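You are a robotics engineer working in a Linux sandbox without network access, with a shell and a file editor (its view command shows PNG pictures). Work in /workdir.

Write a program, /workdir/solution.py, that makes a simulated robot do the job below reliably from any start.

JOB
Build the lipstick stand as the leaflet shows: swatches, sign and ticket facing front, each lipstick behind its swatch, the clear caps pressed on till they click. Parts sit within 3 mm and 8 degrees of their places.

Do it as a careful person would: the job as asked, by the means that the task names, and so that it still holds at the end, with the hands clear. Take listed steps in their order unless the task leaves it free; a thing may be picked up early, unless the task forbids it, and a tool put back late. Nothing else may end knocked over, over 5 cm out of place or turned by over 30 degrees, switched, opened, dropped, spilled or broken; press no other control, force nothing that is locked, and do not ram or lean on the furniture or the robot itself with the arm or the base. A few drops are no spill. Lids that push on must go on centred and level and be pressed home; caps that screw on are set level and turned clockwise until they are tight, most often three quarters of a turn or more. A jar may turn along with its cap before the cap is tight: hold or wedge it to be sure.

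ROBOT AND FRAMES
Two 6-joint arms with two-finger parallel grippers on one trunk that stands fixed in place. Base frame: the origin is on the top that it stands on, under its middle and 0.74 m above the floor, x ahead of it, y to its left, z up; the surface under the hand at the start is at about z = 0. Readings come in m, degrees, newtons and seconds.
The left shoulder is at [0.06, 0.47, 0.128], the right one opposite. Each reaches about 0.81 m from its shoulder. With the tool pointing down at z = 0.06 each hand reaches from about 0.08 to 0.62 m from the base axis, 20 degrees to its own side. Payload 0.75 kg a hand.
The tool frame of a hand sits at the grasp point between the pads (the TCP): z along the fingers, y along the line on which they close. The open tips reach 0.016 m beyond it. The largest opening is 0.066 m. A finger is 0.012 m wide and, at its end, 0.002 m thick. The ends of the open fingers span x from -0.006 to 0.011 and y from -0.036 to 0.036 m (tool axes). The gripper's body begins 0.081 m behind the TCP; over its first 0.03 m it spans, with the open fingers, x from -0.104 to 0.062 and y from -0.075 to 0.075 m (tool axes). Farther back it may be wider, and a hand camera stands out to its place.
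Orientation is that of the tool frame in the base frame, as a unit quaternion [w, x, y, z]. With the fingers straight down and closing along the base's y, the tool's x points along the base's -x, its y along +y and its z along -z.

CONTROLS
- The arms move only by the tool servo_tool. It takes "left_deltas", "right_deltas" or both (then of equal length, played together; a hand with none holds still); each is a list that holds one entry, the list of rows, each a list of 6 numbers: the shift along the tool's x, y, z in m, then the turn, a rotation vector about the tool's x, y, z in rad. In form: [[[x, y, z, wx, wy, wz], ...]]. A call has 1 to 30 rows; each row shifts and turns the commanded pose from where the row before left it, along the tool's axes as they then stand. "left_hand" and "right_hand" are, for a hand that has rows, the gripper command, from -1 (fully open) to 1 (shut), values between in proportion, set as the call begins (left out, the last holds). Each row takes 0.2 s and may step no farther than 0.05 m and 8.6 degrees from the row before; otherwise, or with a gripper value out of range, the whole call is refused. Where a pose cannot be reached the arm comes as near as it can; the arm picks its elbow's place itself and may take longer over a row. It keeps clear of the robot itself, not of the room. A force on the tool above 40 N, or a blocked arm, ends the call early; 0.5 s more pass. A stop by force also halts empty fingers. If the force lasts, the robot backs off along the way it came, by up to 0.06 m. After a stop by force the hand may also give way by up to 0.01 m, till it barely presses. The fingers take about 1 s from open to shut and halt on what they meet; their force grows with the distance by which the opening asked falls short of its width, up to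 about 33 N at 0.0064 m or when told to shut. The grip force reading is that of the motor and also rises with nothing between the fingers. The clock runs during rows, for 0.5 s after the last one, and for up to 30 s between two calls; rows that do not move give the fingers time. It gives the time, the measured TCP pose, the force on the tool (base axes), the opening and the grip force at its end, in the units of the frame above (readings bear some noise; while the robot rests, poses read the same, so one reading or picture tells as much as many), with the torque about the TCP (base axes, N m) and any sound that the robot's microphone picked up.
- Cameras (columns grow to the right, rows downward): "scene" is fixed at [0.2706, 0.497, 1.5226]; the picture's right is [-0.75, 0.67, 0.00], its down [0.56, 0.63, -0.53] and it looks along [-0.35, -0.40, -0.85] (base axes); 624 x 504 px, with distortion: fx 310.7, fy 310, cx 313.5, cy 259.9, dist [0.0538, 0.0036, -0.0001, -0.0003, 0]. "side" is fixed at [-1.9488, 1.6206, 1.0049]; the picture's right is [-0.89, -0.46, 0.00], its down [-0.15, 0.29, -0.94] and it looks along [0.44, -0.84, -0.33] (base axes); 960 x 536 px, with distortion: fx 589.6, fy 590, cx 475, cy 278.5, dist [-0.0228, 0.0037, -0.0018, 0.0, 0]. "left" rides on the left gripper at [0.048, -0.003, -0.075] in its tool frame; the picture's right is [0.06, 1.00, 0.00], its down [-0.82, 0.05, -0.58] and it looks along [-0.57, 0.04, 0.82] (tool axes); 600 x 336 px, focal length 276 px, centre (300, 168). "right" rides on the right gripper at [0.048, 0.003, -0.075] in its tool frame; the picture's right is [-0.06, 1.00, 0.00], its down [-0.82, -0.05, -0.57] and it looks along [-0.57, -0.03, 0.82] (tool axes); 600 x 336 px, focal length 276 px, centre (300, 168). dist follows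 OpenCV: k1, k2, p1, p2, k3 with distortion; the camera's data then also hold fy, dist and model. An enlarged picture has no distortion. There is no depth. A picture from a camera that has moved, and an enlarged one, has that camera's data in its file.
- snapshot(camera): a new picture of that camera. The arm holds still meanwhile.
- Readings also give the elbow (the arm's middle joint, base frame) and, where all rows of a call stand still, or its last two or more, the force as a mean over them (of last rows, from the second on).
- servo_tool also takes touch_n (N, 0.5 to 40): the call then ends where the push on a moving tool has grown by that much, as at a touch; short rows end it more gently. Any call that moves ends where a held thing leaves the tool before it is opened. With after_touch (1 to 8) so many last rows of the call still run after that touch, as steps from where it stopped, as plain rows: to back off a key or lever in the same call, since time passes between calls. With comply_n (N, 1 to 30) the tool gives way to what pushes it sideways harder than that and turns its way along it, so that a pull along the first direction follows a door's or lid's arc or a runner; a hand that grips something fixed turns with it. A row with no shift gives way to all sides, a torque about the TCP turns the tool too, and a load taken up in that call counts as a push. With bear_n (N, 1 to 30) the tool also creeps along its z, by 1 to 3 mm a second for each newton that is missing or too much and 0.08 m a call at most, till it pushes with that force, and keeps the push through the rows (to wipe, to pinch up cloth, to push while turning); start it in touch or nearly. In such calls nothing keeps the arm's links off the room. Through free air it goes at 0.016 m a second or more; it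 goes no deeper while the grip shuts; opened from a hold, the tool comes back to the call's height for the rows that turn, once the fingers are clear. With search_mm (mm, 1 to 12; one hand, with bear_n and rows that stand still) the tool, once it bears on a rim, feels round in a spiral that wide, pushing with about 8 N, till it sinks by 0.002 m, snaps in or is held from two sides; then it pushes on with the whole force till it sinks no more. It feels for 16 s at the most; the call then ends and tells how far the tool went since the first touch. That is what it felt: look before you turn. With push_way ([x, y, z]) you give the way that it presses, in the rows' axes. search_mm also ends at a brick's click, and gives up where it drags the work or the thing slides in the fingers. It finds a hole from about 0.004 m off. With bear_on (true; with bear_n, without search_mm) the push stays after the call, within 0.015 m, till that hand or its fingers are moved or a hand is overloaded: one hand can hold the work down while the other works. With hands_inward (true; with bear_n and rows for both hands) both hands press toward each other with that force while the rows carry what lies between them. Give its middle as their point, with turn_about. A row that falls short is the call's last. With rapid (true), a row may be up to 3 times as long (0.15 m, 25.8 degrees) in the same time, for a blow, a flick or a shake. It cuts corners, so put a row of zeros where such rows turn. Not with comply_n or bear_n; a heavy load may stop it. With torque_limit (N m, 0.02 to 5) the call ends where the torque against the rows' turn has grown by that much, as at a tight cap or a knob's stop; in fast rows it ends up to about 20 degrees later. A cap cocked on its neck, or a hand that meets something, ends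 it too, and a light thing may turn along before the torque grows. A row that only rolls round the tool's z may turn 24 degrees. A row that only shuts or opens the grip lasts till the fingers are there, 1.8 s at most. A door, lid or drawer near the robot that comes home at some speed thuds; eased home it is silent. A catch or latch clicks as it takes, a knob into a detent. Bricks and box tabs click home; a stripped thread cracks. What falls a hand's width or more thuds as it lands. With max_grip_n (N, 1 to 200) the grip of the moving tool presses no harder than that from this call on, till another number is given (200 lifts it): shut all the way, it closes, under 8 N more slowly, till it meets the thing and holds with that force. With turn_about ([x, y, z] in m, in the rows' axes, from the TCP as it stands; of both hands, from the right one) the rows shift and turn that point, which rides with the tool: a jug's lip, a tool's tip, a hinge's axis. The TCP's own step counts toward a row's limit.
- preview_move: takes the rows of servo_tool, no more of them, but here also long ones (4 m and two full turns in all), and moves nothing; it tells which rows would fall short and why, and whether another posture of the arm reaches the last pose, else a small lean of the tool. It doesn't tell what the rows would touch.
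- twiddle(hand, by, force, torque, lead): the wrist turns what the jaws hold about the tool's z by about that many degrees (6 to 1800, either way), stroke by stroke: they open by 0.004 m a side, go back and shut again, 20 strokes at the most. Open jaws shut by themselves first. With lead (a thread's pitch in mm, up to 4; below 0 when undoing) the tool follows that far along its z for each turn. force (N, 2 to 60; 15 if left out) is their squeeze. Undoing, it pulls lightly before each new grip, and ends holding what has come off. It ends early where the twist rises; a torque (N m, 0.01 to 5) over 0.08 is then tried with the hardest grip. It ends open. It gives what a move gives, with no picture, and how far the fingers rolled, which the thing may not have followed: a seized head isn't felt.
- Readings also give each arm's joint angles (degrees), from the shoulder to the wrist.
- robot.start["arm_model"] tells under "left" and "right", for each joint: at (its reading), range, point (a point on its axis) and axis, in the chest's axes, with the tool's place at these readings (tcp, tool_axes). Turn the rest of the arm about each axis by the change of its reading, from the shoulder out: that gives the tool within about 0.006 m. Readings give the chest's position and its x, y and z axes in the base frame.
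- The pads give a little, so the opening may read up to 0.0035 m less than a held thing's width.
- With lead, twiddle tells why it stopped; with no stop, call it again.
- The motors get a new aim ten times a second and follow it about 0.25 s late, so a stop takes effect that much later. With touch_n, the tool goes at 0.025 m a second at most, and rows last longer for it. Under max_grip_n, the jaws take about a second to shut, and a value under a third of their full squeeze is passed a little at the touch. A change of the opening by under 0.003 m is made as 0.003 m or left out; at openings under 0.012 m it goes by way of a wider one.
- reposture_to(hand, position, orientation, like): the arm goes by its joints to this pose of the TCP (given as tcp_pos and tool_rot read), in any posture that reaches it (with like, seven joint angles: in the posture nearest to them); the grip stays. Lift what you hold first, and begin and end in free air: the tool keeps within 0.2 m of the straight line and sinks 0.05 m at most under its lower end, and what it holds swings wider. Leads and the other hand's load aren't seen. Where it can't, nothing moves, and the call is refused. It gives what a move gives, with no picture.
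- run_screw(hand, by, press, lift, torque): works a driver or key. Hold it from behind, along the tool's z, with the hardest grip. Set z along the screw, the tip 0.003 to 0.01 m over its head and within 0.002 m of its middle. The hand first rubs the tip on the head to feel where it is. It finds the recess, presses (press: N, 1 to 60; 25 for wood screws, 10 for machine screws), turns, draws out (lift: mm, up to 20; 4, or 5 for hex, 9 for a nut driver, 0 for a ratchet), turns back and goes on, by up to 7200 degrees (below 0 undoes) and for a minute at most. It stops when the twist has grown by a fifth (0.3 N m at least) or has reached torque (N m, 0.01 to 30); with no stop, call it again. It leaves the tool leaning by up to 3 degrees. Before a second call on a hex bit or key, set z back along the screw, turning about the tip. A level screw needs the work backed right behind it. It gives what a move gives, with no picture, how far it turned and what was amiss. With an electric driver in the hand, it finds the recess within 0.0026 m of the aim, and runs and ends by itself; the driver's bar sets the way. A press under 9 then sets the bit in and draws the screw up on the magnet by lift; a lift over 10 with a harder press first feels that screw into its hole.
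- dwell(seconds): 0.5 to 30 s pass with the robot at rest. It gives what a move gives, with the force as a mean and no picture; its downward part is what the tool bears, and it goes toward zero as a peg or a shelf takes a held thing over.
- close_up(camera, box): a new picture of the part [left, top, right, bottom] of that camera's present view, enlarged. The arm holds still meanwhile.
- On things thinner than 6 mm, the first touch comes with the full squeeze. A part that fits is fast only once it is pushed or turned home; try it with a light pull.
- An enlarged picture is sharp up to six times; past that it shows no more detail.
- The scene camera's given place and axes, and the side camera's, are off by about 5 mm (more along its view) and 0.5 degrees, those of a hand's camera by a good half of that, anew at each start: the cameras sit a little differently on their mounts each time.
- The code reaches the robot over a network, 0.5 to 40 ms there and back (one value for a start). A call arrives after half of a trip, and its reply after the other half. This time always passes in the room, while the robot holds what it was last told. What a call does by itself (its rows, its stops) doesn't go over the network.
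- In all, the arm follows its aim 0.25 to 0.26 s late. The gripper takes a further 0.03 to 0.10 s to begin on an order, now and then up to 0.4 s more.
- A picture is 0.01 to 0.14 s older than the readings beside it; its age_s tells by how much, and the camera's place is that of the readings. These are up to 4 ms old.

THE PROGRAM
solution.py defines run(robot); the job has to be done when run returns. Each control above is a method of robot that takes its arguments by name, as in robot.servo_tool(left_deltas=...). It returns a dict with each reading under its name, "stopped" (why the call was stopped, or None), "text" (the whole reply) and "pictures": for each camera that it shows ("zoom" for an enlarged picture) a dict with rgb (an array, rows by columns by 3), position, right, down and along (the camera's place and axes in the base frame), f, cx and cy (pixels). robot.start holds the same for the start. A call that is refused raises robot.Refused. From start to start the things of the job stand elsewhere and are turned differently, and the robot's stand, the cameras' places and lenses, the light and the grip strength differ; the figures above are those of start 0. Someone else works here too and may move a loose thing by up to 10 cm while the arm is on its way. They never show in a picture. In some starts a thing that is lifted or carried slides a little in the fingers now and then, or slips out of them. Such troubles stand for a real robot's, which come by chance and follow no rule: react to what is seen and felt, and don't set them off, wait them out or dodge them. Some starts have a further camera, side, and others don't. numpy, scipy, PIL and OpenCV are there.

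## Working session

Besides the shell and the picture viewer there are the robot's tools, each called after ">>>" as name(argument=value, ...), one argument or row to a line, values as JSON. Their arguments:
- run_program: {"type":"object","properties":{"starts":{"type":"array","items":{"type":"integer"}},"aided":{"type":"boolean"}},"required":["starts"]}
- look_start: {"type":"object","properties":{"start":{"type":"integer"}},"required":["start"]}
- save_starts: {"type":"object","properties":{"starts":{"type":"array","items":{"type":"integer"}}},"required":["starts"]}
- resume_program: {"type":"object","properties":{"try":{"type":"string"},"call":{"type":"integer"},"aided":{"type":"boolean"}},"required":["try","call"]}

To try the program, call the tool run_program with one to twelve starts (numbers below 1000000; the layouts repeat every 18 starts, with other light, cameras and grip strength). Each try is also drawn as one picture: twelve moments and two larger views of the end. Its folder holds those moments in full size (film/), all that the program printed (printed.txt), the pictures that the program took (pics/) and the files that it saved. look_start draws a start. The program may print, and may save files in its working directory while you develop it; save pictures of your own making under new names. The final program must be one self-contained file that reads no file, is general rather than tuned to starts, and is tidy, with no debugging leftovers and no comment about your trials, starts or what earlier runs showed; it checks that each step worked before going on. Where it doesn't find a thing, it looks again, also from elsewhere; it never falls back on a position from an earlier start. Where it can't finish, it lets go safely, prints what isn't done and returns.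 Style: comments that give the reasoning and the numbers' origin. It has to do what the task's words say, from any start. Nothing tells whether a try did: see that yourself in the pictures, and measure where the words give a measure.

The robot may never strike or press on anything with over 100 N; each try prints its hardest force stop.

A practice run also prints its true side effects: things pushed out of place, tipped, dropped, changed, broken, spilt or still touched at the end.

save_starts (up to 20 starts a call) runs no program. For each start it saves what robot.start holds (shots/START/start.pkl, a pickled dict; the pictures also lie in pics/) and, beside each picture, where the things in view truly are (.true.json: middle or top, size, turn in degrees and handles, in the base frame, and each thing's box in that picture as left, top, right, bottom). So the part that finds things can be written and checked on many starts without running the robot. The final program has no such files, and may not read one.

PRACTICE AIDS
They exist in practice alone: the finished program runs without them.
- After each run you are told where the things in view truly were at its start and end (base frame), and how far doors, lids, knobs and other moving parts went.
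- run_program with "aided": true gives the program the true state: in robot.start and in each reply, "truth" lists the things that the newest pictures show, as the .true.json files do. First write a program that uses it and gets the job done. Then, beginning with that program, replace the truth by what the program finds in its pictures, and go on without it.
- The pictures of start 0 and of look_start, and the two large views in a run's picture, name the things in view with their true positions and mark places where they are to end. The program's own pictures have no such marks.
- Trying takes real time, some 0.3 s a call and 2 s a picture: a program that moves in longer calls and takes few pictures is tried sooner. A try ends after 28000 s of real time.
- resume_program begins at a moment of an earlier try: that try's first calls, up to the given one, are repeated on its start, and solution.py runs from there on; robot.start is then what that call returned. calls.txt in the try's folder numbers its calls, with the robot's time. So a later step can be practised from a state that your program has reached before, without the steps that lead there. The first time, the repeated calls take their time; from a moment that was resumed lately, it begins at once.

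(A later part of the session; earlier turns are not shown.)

>>> run_program(
  starts=[3,6,7,8,11,12,13,14],
  aided=true,
)

```text
start 3: the program ran to its end; ended at 893 s after 470 calls; force stops 0; side effects: none; picture: runs/031_start3/film.png
truly, at the start (base frame, m): lipstick stand plinth middle [0.312, 0.002, 0.011], turned -93.0 degrees; stepped side panel middle [0.341, 0.26, 0.066], turned -90.0 degrees; stepped side panel middle [0.341, 0.2, 0.066], turned -90.0 degrees; pale swatch bar middle [0.331, -0.303, 0.008], turned -96.0 degrees; dark swatch bar middle [0.42, -0.267, 0.008], turned -104.0 degrees; header sign middle [0.453, 0.28, 0.047], turned -90.0 degrees; price ticket middle [0.336, 0.34, 0.028], turned -90.0 degrees; white swab cup middle [0.102, 0.098, 0.021], turned -81.0 degrees; grey swab cup middle [0.187, 0.217, 0.021], turned -96.0 degrees; beige lipstick middle [0.156, -0.282, 0.034], turned -55.0 degrees; pink lipstick middle [0.178, -0.1, 0.034], turned -101.0 degrees; orange lipstick middle [0.208, -0.443, 0.034], turned -109.0 degrees; red lipstick middle [0.279, -0.168, 0.034], turned -125.0 degrees; purple lipstick middle [0.252, -0.284, 0.034], turned -87.0 degrees; brown lipstick middle [0.17, -0.194, 0.034], turned -97.0 degrees; lipstick cap middle [0.341, -0.167, 0.022], turned -126.0 degrees
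truly, at the end (base frame, m): lipstick stand plinth middle [0.312, 0.002, 0.011], turned -93.0 degrees; stepped side panel middle [0.338, -0.054, 0.025], turned -108.0 degrees; stepped side panel middle [0.338, 0.142, 0.023], turned -75.0 degrees; pale swatch bar middle [0.331, -0.303, 0.008], turned -96.0 degrees; dark swatch bar middle [0.42, -0.267, 0.008], turned -104.0 degrees; header sign middle [0.453, 0.28, 0.047], turned -90.0 degrees; price ticket middle [0.336, 0.34, 0.028], turned -90.0 degrees; white swab cup middle [0.102, 0.098, 0.021], turned -81.0 degrees; grey swab cup middle [0.187, 0.217, 0.021], turned -96.0 degrees; beige lipstick middle [0.156, -0.282, 0.034], turned -55.0 degrees; pink lipstick middle [0.178, -0.1, 0.034], turned -101.0 degrees; orange lipstick middle [0.208, -0.443, 0.034], turned -109.0 degrees; red lipstick middle [0.279, -0.168, 0.034], turned -125.0 degrees; purple lipstick middle [0.252, -0.284, 0.034], turned -87.0 degrees; brown lipstick middle [0.17, -0.194, 0.034], turned -97.0 degrees; lipstick cap middle [0.341, -0.167, 0.022], turned -126.0 degrees
Setback at the right panel: the panel isn't where it was.
Setback at the right panel: the panel isn't where it was.
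Setback at the right panel: the panel doesn't go into its place.
Setback at the right panel: the panel isn't where it was.
Setback at the right panel: no hand can take the panel to its place.
Setback at the right panel: no hand can take the panel to its place.
Setback at the right panel: no hand can take the panel to its place.
Setback at the right panel: no hand can take the panel to its place.
        ~^^^^^^^^^^^^^^^^^
  File "solution.py", line 2260, in _
    say('MOVE_ASIDE',part.name); old(self,part,seat); say('moved to',part.pose()[:3,3]*1000,part.pose()[:3,2])
                                 ~~~^^^^^^^^^^^^^^^^
  File "solution.py", line 1771, in move_aside
    raise Stuck(f"no hand can take the {part.name} to its place")
<run_path>.Stuck: no hand can take the panel to its place

0+H!!---h---h---h---h!!!!! 377MB cpu 119
calls 470 pics 95 1209s

start 6: the program ran to its end; ended at 1561 s after 950 calls; force stops 0; side effects: none; picture: runs/031_start6/film.png
truly, at the start (base frame, m): lipstick stand plinth middle [0.255, -0.038, 0.011], turned -84.0 degrees; stepped side panel middle [0.341, 0.21, 0.066], turned -90.0 degrees; stepped side panel middle [0.341, 0.15, 0.066], turned -90.0 degrees; pale swatch bar middle [0.356, -0.359, 0.008], turned -99.0 degrees; dark swatch bar middle [0.433, -0.32, 0.008], turned -93.0 degrees; header sign middle [0.453, 0.23, 0.047], turned -90.0 degrees; price ticket middle [0.336, 0.29, 0.028], turned -90.0 degrees; white swab cup middle [0.241, 0.155, 0.021], turned -62.0 degrees; grey swab cup middle [0.223, 0.236, 0.021], turned -81.0 degrees; beige lipstick middle [0.371, -0.214, 0.034], turned -124.0 degrees; pink lipstick middle [0.277, -0.201, 0.034], turned -89.0 degrees; orange lipstick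 middle [0.291, -0.441, 0.034], turned -94.0 degrees; red lipstick middle [0.328, -0.2, 0.034], turned -78.0 degrees; purple lipstick middle [0.156, -0.368, 0.034], turned -63.0 degrees; brown lipstick middle [0.272, -0.333, 0.034], turned -116.0 degrees; lipstick cap middle [0.231, -0.195, 0.022], turned -121.0 degrees
truly, at the end (base frame, m): lipstick stand plinth middle [0.255, -0.038, 0.011], turned -85.0 degrees; stepped side panel middle [0.272, 0.05, 0.07], turned -85.0 degrees; stepped side panel middle [0.288, -0.12, 0.07], turned -85.0 degrees; pale swatch bar middle [0.246, -0.037, 0.046], turned -84.0 degrees; dark swatch bar middle [0.288, -0.034, 0.086], turned -84.0 degrees; header sign middle [0.321, -0.032, 0.145], turned -84.0 degrees; price ticket middle [0.189, -0.044, 0.032], turned -85.0 degrees; white swab cup middle [0.19, 0.031, 0.035], turned -85.0 degrees; grey swab cup middle [0.204, -0.118, 0.035], turned -136.0 degrees; beige lipstick middle [0.242, 0.01, 0.076], turned 137.0 degrees; pink lipstick middle [0.247, -0.038, 0.076], turned 143.0 degrees; orange lipstick middle [0.251, -0.084, 0.076], turned 3.0 degrees; red lipstick middle [0.283, 0.014, 0.116], turned 170.0 degrees; purple lipstick middle [0.288, -0.033, 0.116], turned 49.0 degrees; brown lipstick middle [0.293, -0.08, 0.116], turned -6.0 degrees; lipstick cap middle [0.283, 0.014, 0.136], turned -54.0 degrees
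Setback at the sign: the sign doesn't go into its place.
Setback at the cap of the front right lipstick: the right arm finds no free way.
0+H 1+H 2+H 3+H 4+++h++---h+++h++--+h!++-+H 5+H 6+H 7+H 8+H 9+H 10-+H 11+-+H(16) 12+-+H(16) 13++H(16) 14++H(12) 15++H(20) 16!++H(12) 17+H 18+H 19---h+H 289MB cpu 165
calls 950 pics 166 2472s

start 7: the program ran to its end; ended at 1001 s after 624 calls; force stops 0; side effects: none; picture: runs/031_start7/film.png
truly, at the start (base frame, m): lipstick stand plinth middle [0.25, -0.037, 0.011], turned -81.0 degrees; stepped side panel middle [0.341, 0.21, 0.066], turned -90.0 degrees; stepped side panel middle [0.341, 0.15, 0.066], turned -90.0 degrees; pale swatch bar middle [0.332, -0.278, 0.008], turned -82.0 degrees; dark swatch bar middle [0.417, -0.279, 0.008], turned -97.0 degrees; header sign middle [0.453, 0.23, 0.047], turned -90.0 degrees; price ticket middle [0.336, 0.29, 0.028], turned -90.0 degrees; white swab cup middle [0.105, 0.127, 0.021], turned -124.0 degrees; grey swab cup middle [0.168, 0.22, 0.021], turned -99.0 degrees; beige lipstick middle [0.253, -0.336, 0.034], turned -81.0 degrees; pink lipstick middle [0.255, -0.191, 0.034], turned -77.0 degrees; orange lipstick middle [0.338, -0.44, 0.034], turned -111.0 degrees; red lipstick middle [0.251, -0.247, 0.034], turned -78.0 degrees; purple lipstick middle [0.171, -0.366, 0.034], turned -77.0 degrees; brown lipstick middle [0.271, -0.294, 0.034], turned -90.0 degrees; sponge applicator middle [0.266, 0.448, 0.013], turned -90.0 degrees
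truly, at the end (base frame, m): lipstick stand plinth middle [0.25, -0.037, 0.011], turned -81.0 degrees; stepped side panel middle [0.262, 0.051, 0.07], turned -81.0 degrees; stepped side panel middle [0.288, -0.117, 0.07], turned -81.0 degrees; pale swatch bar middle [0.242, -0.038, 0.046], turned -81.0 degrees; dark swatch bar middle [0.283, -0.031, 0.086], turned -81.0 degrees; header sign middle [0.316, -0.026, 0.145], turned -81.0 degrees; price ticket middle [0.336, 0.29, 0.028], turned -90.0 degrees; white swab cup middle [0.105, 0.127, 0.021], turned -124.0 degrees; grey swab cup middle [0.168, 0.22, 0.021], turned -99.0 degrees; beige lipstick middle [0.235, 0.008, 0.076], turned -177.0 degrees; pink lipstick middle [0.242, -0.039, 0.076], turned 144.0 degrees; orange lipstick middle [0.25, -0.085, 0.076], turned -27.0 degrees; red lipstick middle [0.277, 0.016, 0.116], turned 171.0 degrees; purple lipstick middle [0.284, -0.03, 0.116], turned 112.0 degrees; brown lipstick middle [0.291, -0.077, 0.116], turned 11.0 degrees; lipstick cap middle [0.277, 0.016, 0.136], turned 159.0 degrees
Setback at the sign: the left arm was stopped in row 8 (left hand): the held thing left the tool; the commanded pose is now the measured one.
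Setback at the cap of the front right lipstick: no hand can take the cap to its place.
Setback at the cap of the front right lipstick: no hand can take the cap to its place.
Setback at the cap of the front right lipstick: no hand can take the cap to its place.
Setback at the cap of the front right lipstick: no hand can take the cap to its place.
Setback at the cap of the front right lipstick: no hand can take the cap to its place.
Setback at the cap of the front right lipstick: no hand can take the cap to its place.
Setback at the cap of the front right lipstick: no hand can take the cap to its place.
Setback at the cap of the front right lipstick: no hand can take the cap to its place.
          ~^^^^^^^^^^^^^^^^^
  File "solution.py", line 2260, in _
    say('MOVE_ASIDE',part.name); old(self,part,seat); say('moved to',part.pose()[:3,3]*1000,part.pose()[:3,2])
                                 ~~~^^^^^^^^^^^^^^^^
  File "solution.py", line 1771, in move_aside
    raise Stuck(f"no hand can take the {part.name} to its place")
<run_path>.Stuck: no hand can take the cap to its place

0+H 1+H 2+H 3+H 4!+++H 5+H 6+H 7+H 8-+H 9+H 10+H 11++H(20) 12++H(16) 13++H(20) 14++H(8) 15++H(20) 16!!!!!!! 371MB cpu 110
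calls 624 pics 121 1355s

start 8: the program ran to its end; ended at 1216 s after 742 calls; force stops 0; side effects: none; picture: runs/031_start8/film.png
truly, at the start (base frame, m): lipstick stand plinth middle [0.262, 0.023, 0.011], turned -61.0 degrees; stepped side panel middle [0.341, 0.26, 0.066], turned -90.0 degrees; stepped side panel middle [0.341, 0.2, 0.066], turned -90.0 degrees; pale swatch bar middle [0.327, -0.259, 0.008], turned -88.0 degrees; dark swatch bar middle [0.409, -0.234, 0.008], turned -97.0 degrees; header sign middle [0.453, 0.28, 0.047], turned -90.0 degrees; price ticket middle [0.336, 0.34, 0.028], turned -90.0 degrees; white swab cup middle [0.208, 0.228, 0.021], turned -93.0 degrees; grey swab cup middle [0.14, 0.221, 0.021], turned -119.0 degrees; beige lipstick middle [0.159, -0.282, 0.034], turned -108.0 degrees; pink lipstick middle [0.259, -0.146, 0.034], turned -88.0 degrees; orange lipstick middle [0.157, -0.362, 0.034], turned -72.0 degrees; red lipstick middle [0.272, -0.193, 0.034], turned -97.0 degrees; purple lipstick middle [0.259, -0.284, 0.034], turned -75.0 degrees; brown lipstick middle [0.154, -0.211, 0.034], turned -123.0 degrees; lipstick cap middle [0.098, -0.016, 0.022], turned -95.0 degrees
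truly, at the end (base frame, m): lipstick stand plinth middle [0.262, 0.023, 0.011], turned -61.0 degrees; stepped side panel middle [0.243, 0.11, 0.07], turned -61.0 degrees; stepped side panel middle [0.326, -0.039, 0.07], turned -61.0 degrees; pale swatch bar middle [0.255, 0.019, 0.046], turned -61.0 degrees; dark swatch bar middle [0.291, 0.04, 0.086], turned -61.0 degrees; header sign middle [0.321, 0.055, 0.145], turned -61.0 degrees; price ticket middle [0.204, -0.009, 0.032], turned -61.0 degrees; white swab cup middle [0.175, 0.06, 0.035], turned 70.0 degrees; grey swab cup middle [0.248, -0.071, 0.035], turned 45.0 degrees; beige lipstick middle [0.233, 0.06, 0.076], turned 132.0 degrees; pink lipstick middle [0.256, 0.019, 0.076], turned -29.0 degrees; orange lipstick middle [0.279, -0.022, 0.076], turned 20.0 degrees; red lipstick middle [0.269, 0.081, 0.116], turned -158.0 degrees; purple lipstick middle [0.291, 0.04, 0.116], turned 28.0 degrees; brown lipstick middle [0.315, -0.001, 0.116], turned -46.0 degrees; lipstick cap middle [0.269, 0.081, 0.136], turned 53.0 degrees
0+H 1+H 2+H 3+H 4+++H 5+H 6---h+H 7+H 8+H 9-+H 10+H 11++H(20) 12++H(16) 13++H(12) 14++H(20) 15+-+H(16) 16++H(8) 17--+H 18+H 19+H 293MB cpu 94
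calls 742 pics 142 1706s

start 11: the program ran to its end; ended at 1296 s after 803 calls; force stops 0; side effects: none; picture: runs/031_start11/film.png
truly, at the start (base frame, m): lipstick stand plinth middle [0.305, -0.012, 0.011], turned -95.0 degrees; stepped side panel middle [0.341, 0.21, 0.066], turned -90.0 degrees; stepped side panel middle [0.341, 0.15, 0.066], turned -90.0 degrees; pale swatch bar middle [0.339, -0.345, 0.008], turned -104.0 degrees; dark swatch bar middle [0.429, -0.364, 0.008], turned -94.0 degrees; header sign middle [0.453, 0.23, 0.047], turned -90.0 degrees; price ticket middle [0.336, 0.29, 0.028], turned -90.0 degrees; white swab cup middle [0.138, 0.133, 0.021], turned -85.0 degrees; grey swab cup middle [0.133, 0.239, 0.021], turned -101.0 degrees; beige lipstick middle [0.143, -0.265, 0.034], turned -67.0 degrees; pink lipstick middle [0.333, -0.208, 0.034], turned -99.0 degrees; orange lipstick middle [0.252, -0.443, 0.034], turned -99.0 degrees; red lipstick middle [0.275, -0.194, 0.034], turned -118.0 degrees; purple lipstick middle [0.169, -0.376, 0.034], turned -72.0 degrees; brown lipstick middle [0.27, -0.293, 0.034], turned -92.0 degrees; eye brush middle [0.266, 0.492, 0.013], turned -90.0 degrees
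truly, at the end (base frame, m): lipstick stand plinth middle [0.305, -0.013, 0.011], turned -95.0 degrees; stepped side panel middle [0.323, -0.099, 0.07], turned -95.0 degrees; stepped side panel middle [0.338, 0.07, 0.07], turned -95.0 degrees; pale swatch bar middle [0.297, -0.012, 0.046], turned -95.0 degrees; dark swatch bar middle [0.339, -0.015, 0.086], turned -95.0 degrees; header sign middle [0.372, -0.019, 0.145], turned -95.0 degrees; price ticket middle [0.239, -0.007, 0.032], turned -95.0 degrees; white swab cup middle [0.254, 0.068, 0.035], turned 45.0 degrees; grey swab cup middle [0.241, -0.082, 0.035], turned 30.0 degrees; beige lipstick middle [0.301, 0.034, 0.076], turned 138.0 degrees; pink lipstick middle [0.298, -0.012, 0.076], turned 150.0 degrees; orange lipstick middle [0.293, -0.059, 0.076], turned 154.0 degrees; red lipstick middle [0.343, 0.031, 0.116], turned -48.0 degrees; purple lipstick middle [0.339, -0.015, 0.116], turned 58.0 degrees; brown lipstick middle [0.335, -0.062, 0.116], turned 152.0 degrees; lipstick cap middle [0.298, -0.012, 0.096], turned 151.0 degrees
0+H 1+H 2+H 3+H 4+-+--+H 5+H 6+H 7+H 8+H 9+H 10+H 11++H(12) 12++H(20) 13++H(16) 14++H(16) 15++H(16) 16++H(12) 17+H 18+H 19+H 284MB cpu 89
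calls 803 pics 148 1716s

start 12: the program ran to its end; ended at 1467 s after 896 calls; force stops 0; side effects: none; picture: runs/031_start12/film.png
truly, at the start (base frame, m): lipstick stand plinth middle [0.291, -0.026, 0.011], turned -106.0 degrees; stepped side panel middle [0.341, 0.21, 0.066], turned -90.0 degrees; stepped side panel middle [0.341, 0.15, 0.066], turned -90.0 degrees; pale swatch bar middle [0.352, -0.336, 0.008], turned -104.0 degrees; dark swatch bar middle [0.441, -0.311, 0.008], turned -87.0 degrees; header sign middle [0.453, 0.23, 0.047], turned -90.0 degrees; price ticket middle [0.336, 0.29, 0.028], turned -90.0 degrees; white swab cup middle [0.103, 0.08, 0.021], turned -62.0 degrees; grey swab cup middle [0.226, 0.145, 0.021], turned -75.0 degrees; beige lipstick middle [0.279, -0.344, 0.034], turned -81.0 degrees; pink lipstick middle [0.332, -0.19, 0.034], turned -68.0 degrees; orange lipstick middle [0.28, -0.497, 0.034], turned -101.0 degrees; red lipstick middle [0.277, -0.217, 0.034], turned -99.0 degrees; purple lipstick middle [0.27, -0.419, 0.034], turned -105.0 degrees; brown lipstick middle [0.168, -0.245, 0.034], turned -76.0 degrees; lipstick stand leaflet middle [0.595, -0.346, 0.133], turned -94.0 degrees
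truly, at the end (base frame, m): lipstick stand plinth middle [0.291, -0.026, 0.011], turned -106.0 degrees; stepped side panel middle [0.338, 0.049, 0.07], turned -106.0 degrees; stepped side panel middle [0.291, -0.115, 0.07], turned -106.0 degrees; pale swatch bar middle [0.283, -0.023, 0.046], turned -106.0 degrees; dark swatch bar middle [0.323, -0.035, 0.086], turned -106.0 degrees; header sign middle [0.355, -0.045, 0.145], turned -106.0 degrees; price ticket middle [0.227, -0.007, 0.032], turned -106.0 degrees; white swab cup middle [0.256, 0.061, 0.035], turned 72.0 degrees; grey swab cup middle [0.214, -0.082, 0.035], turned -135.0 degrees; beige lipstick middle [0.296, 0.022, 0.076], turned -7.0 degrees; pink lipstick middle [0.283, -0.023, 0.076], turned -172.0 degrees; orange lipstick middle [0.27, -0.069, 0.076], turned 4.0 degrees; red lipstick middle [0.336, 0.01, 0.116], turned -54.0 degrees; purple lipstick middle [0.324, -0.035, 0.116], turned 119.0 degrees; brown lipstick middle [0.31, -0.081, 0.116], turned -32.0 degrees; lipstick cap middle [0.324, -0.035, 0.136], turned -57.0 degrees
Setback at the left panel: the panel isn't where it was.
Setback at the pale bar: the bar isn't where it was.
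0+H 1!+H 2!+H 3+H 4++--+h+++h+++H 5+H 6+H 7+H 8-+H 9+H 10+H 11++H(16) 12+-+H(16) 13++H(12) 14++H(16) 15++H(12) 16++H(12) 17--+H 18+H 19+H 325MB cpu 108
calls 896 pics 167 2003s

start 13: the program ran to its end; ended at 915 s after 553 calls; force stops 0; side effects: none; picture: runs/031_start13/film.png
truly, at the start (base frame, m): lipstick stand plinth middle [0.247, -0.031, 0.011], turned -109.0 degrees; stepped side panel middle [0.341, 0.21, 0.066], turned -90.0 degrees; stepped side panel middle [0.341, 0.15, 0.066], turned -90.0 degrees; pale swatch bar middle [0.363, -0.345, 0.008], turned -86.0 degrees; dark swatch bar middle [0.437, -0.214, 0.008], turned -87.0 degrees; header sign middle [0.453, 0.23, 0.047], turned -90.0 degrees; price ticket middle [0.336, 0.29, 0.028], turned -90.0 degrees; white swab cup middle [0.203, 0.165, 0.021], turned -98.0 degrees; grey swab cup middle [0.258, 0.278, 0.021], turned -123.0 degrees; beige lipstick middle [0.164, -0.238, 0.034], turned -84.0 degrees; pink lipstick middle [0.304, -0.194, 0.034], turned -92.0 degrees; orange lipstick middle [0.156, -0.374, 0.034], turned -100.0 degrees; red lipstick middle [0.148, -0.191, 0.034], turned -88.0 degrees; purple lipstick middle [0.25, -0.397, 0.034], turned -85.0 degrees; brown lipstick middle [0.255, -0.343, 0.034], turned -85.0 degrees; lipstick cap middle [0.258, -0.251, 0.022], turned -103.0 degrees
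truly, at the end (base frame, m): lipstick stand plinth middle [0.247, -0.031, 0.011], turned -109.0 degrees; stepped side panel middle [0.299, 0.041, 0.07], turned -108.0 degrees; stepped side panel middle [0.243, -0.12, 0.07], turned -108.0 degrees; pale swatch bar middle [0.239, -0.029, 0.046], turned -109.0 degrees; dark swatch bar middle [0.279, -0.042, 0.086], turned -109.0 degrees; header sign middle [0.311, -0.052, 0.145], turned -109.0 degrees; price ticket middle [0.336, 0.29, 0.028], turned -90.0 degrees; white swab cup middle [0.203, 0.165, 0.021], turned -98.0 degrees; grey swab cup middle [0.258, 0.278, 0.021], turned -123.0 degrees; beige lipstick middle [0.255, 0.016, 0.076], turned 121.0 degrees; pink lipstick middle [0.24, -0.029, 0.076], turned 175.0 degrees; orange lipstick middle [0.156, -0.374, 0.034], turned -100.0 degrees; red lipstick middle [0.295, 0.003, 0.116], turned -63.0 degrees; purple lipstick middle [0.279, -0.042, 0.116], turned 120.0 degrees; brown lipstick middle [0.265, -0.086, 0.116], turned 136.0 degrees; lipstick cap middle [0.258, -0.251, 0.022], turned -103.0 degrees
Setback at the left panel: the panel isn't where it was.
Setback at the front right lipstick: the right arm fell short.
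Setback at the front right lipstick: the right arm fell short.
Setback at the front right lipstick: the right arm fell short.
Setback at the front right lipstick: the right arm fell short.
Setback at the front right lipstick: the right arm fell short.
Setback at the front right lipstick: the right arm fell short.
Setback at the front right lipstick: the right arm fell short.
Setback at the front right lipstick: the right arm fell short.
ms(aims)
    ~~~~~~~~~~~~~~^^^^^^
  File "solution.py", line 999, in play_aims
    self.check(self.cell.call("servo_tool", **{self.hand + "_deltas": [rows[k:k + 30]]}))
    ~~~~~~~~~~^^^^^^^^^^^^^^^^^^^^^^^^^^^^^^^^^^^^^^^^^^^^^^^^^^^^^^^^^^^^^^^^^^^^^^^^^^^
  File "solution.py", line 983, in check
    raise HeldBack(f"the {self.hand} arm fell short")
<run_path>.HeldBack: the right arm fell short

0+H 1!+H 2+h+H 3+h+H 4+--+--+H 5+H 6+H 7+H 8+H 9+H 10!!!!!!! 290MB cpu 88
calls 553 pics 115 1195s

start 14: the program ran to its end; ended at 1272 s after 808 calls; force stops 0; side effects: none; picture: runs/031_start14/film.png
truly, at the start (base frame, m): lipstick stand plinth middle [0.322, 0.029, 0.011], turned -87.0 degrees; stepped side panel middle [0.341, 0.26, 0.066], turned -90.0 degrees; stepped side panel middle [0.341, 0.2, 0.066], turned -90.0 degrees; pale swatch bar middle [0.347, -0.227, 0.008], turned -98.0 degrees; dark swatch bar middle [0.428, -0.205, 0.008], turned -91.0 degrees; header sign middle [0.453, 0.28, 0.047], turned -90.0 degrees; price ticket middle [0.336, 0.34, 0.028], turned -90.0 degrees; white swab cup middle [0.136, 0.076, 0.021], turned -92.0 degrees; grey swab cup middle [0.182, 0.245, 0.021], turned -62.0 degrees; beige lipstick middle [0.282, -0.291, 0.034], turned -83.0 degrees; pink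 lipstick middle [0.148, -0.119, 0.034], turned -53.0 degrees; orange lipstick middle [0.392, -0.426, 0.034], turned -73.0 degrees; red lipstick middle [0.269, -0.145, 0.034], turned -122.0 degrees; purple lipstick middle [0.143, -0.349, 0.034], turned -97.0 degrees; brown lipstick middle [0.155, -0.208, 0.034], turned -99.0 degrees; lipstick cap middle [0.086, -0.218, 0.022], turned -107.0 degrees
truly, at the end (base frame, m): lipstick stand plinth middle [0.322, 0.029, 0.011], turned -87.0 degrees; stepped side panel middle [0.343, 0.115, 0.07], turned -87.0 degrees; stepped side panel middle [0.351, -0.054, 0.07], turned -87.0 degrees; pale swatch bar middle [0.314, 0.029, 0.046], turned -87.0 degrees; dark swatch bar middle [0.355, 0.031, 0.086], turned -87.0 degrees; header sign middle [0.389, 0.032, 0.145], turned -87.0 degrees; price ticket middle [0.256, 0.026, 0.032], turned -87.0 degrees; white swab cup middle [0.26, 0.101, 0.035], turned 62.0 degrees; grey swab cup middle [0.268, -0.049, 0.035], turned -125.0 degrees; beige lipstick middle [0.311, 0.076, 0.076], turned -3.0 degrees; pink lipstick middle [0.314, 0.029, 0.076], turned 0.0 degrees; orange lipstick middle [0.316, -0.017, 0.076], turned 46.0 degrees; red lipstick middle [0.353, 0.077, 0.116], turned -54.0 degrees; purple lipstick middle [0.355, 0.031, 0.116], turned 113.0 degrees; brown lipstick middle [0.358, -0.016, 0.116], turned -37.0 degrees; lipstick cap middle [0.353, 0.077, 0.136], turned -40.0 degrees
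0+H 1+H 2+H 3+H 4+++H 5+H 6+H 7+H 8+H 9--+H 10+H 11+-+H(20) 12+-+H(12) 13++H(20) 14+-+H(16) 15++H(16) 16++H(12) 17-+H 18+H 19+H 285MB cpu 96
calls 808 pics 144 1781s
```

```bash
cd /workdir && wc -l src/*.py && ls runs | tail -20
```

```text
   164 src/a_base.py
   278 src/b_shapes.py
   370 src/c_filter.py
   317 src/d_motion.py
   138 src/e_cell.py
   339 src/f_find.py
   491 src/g_job.py
  2097 total
022_start11
023_start0
024_start12
024_start13
024_start3
024_start6
025_start6
026_start6
027_start6
028_start6
029_start6
030_start6
031_start11
031_start12
031_start13
031_start14
031_start3
031_start6
031_start7
031_start8
```

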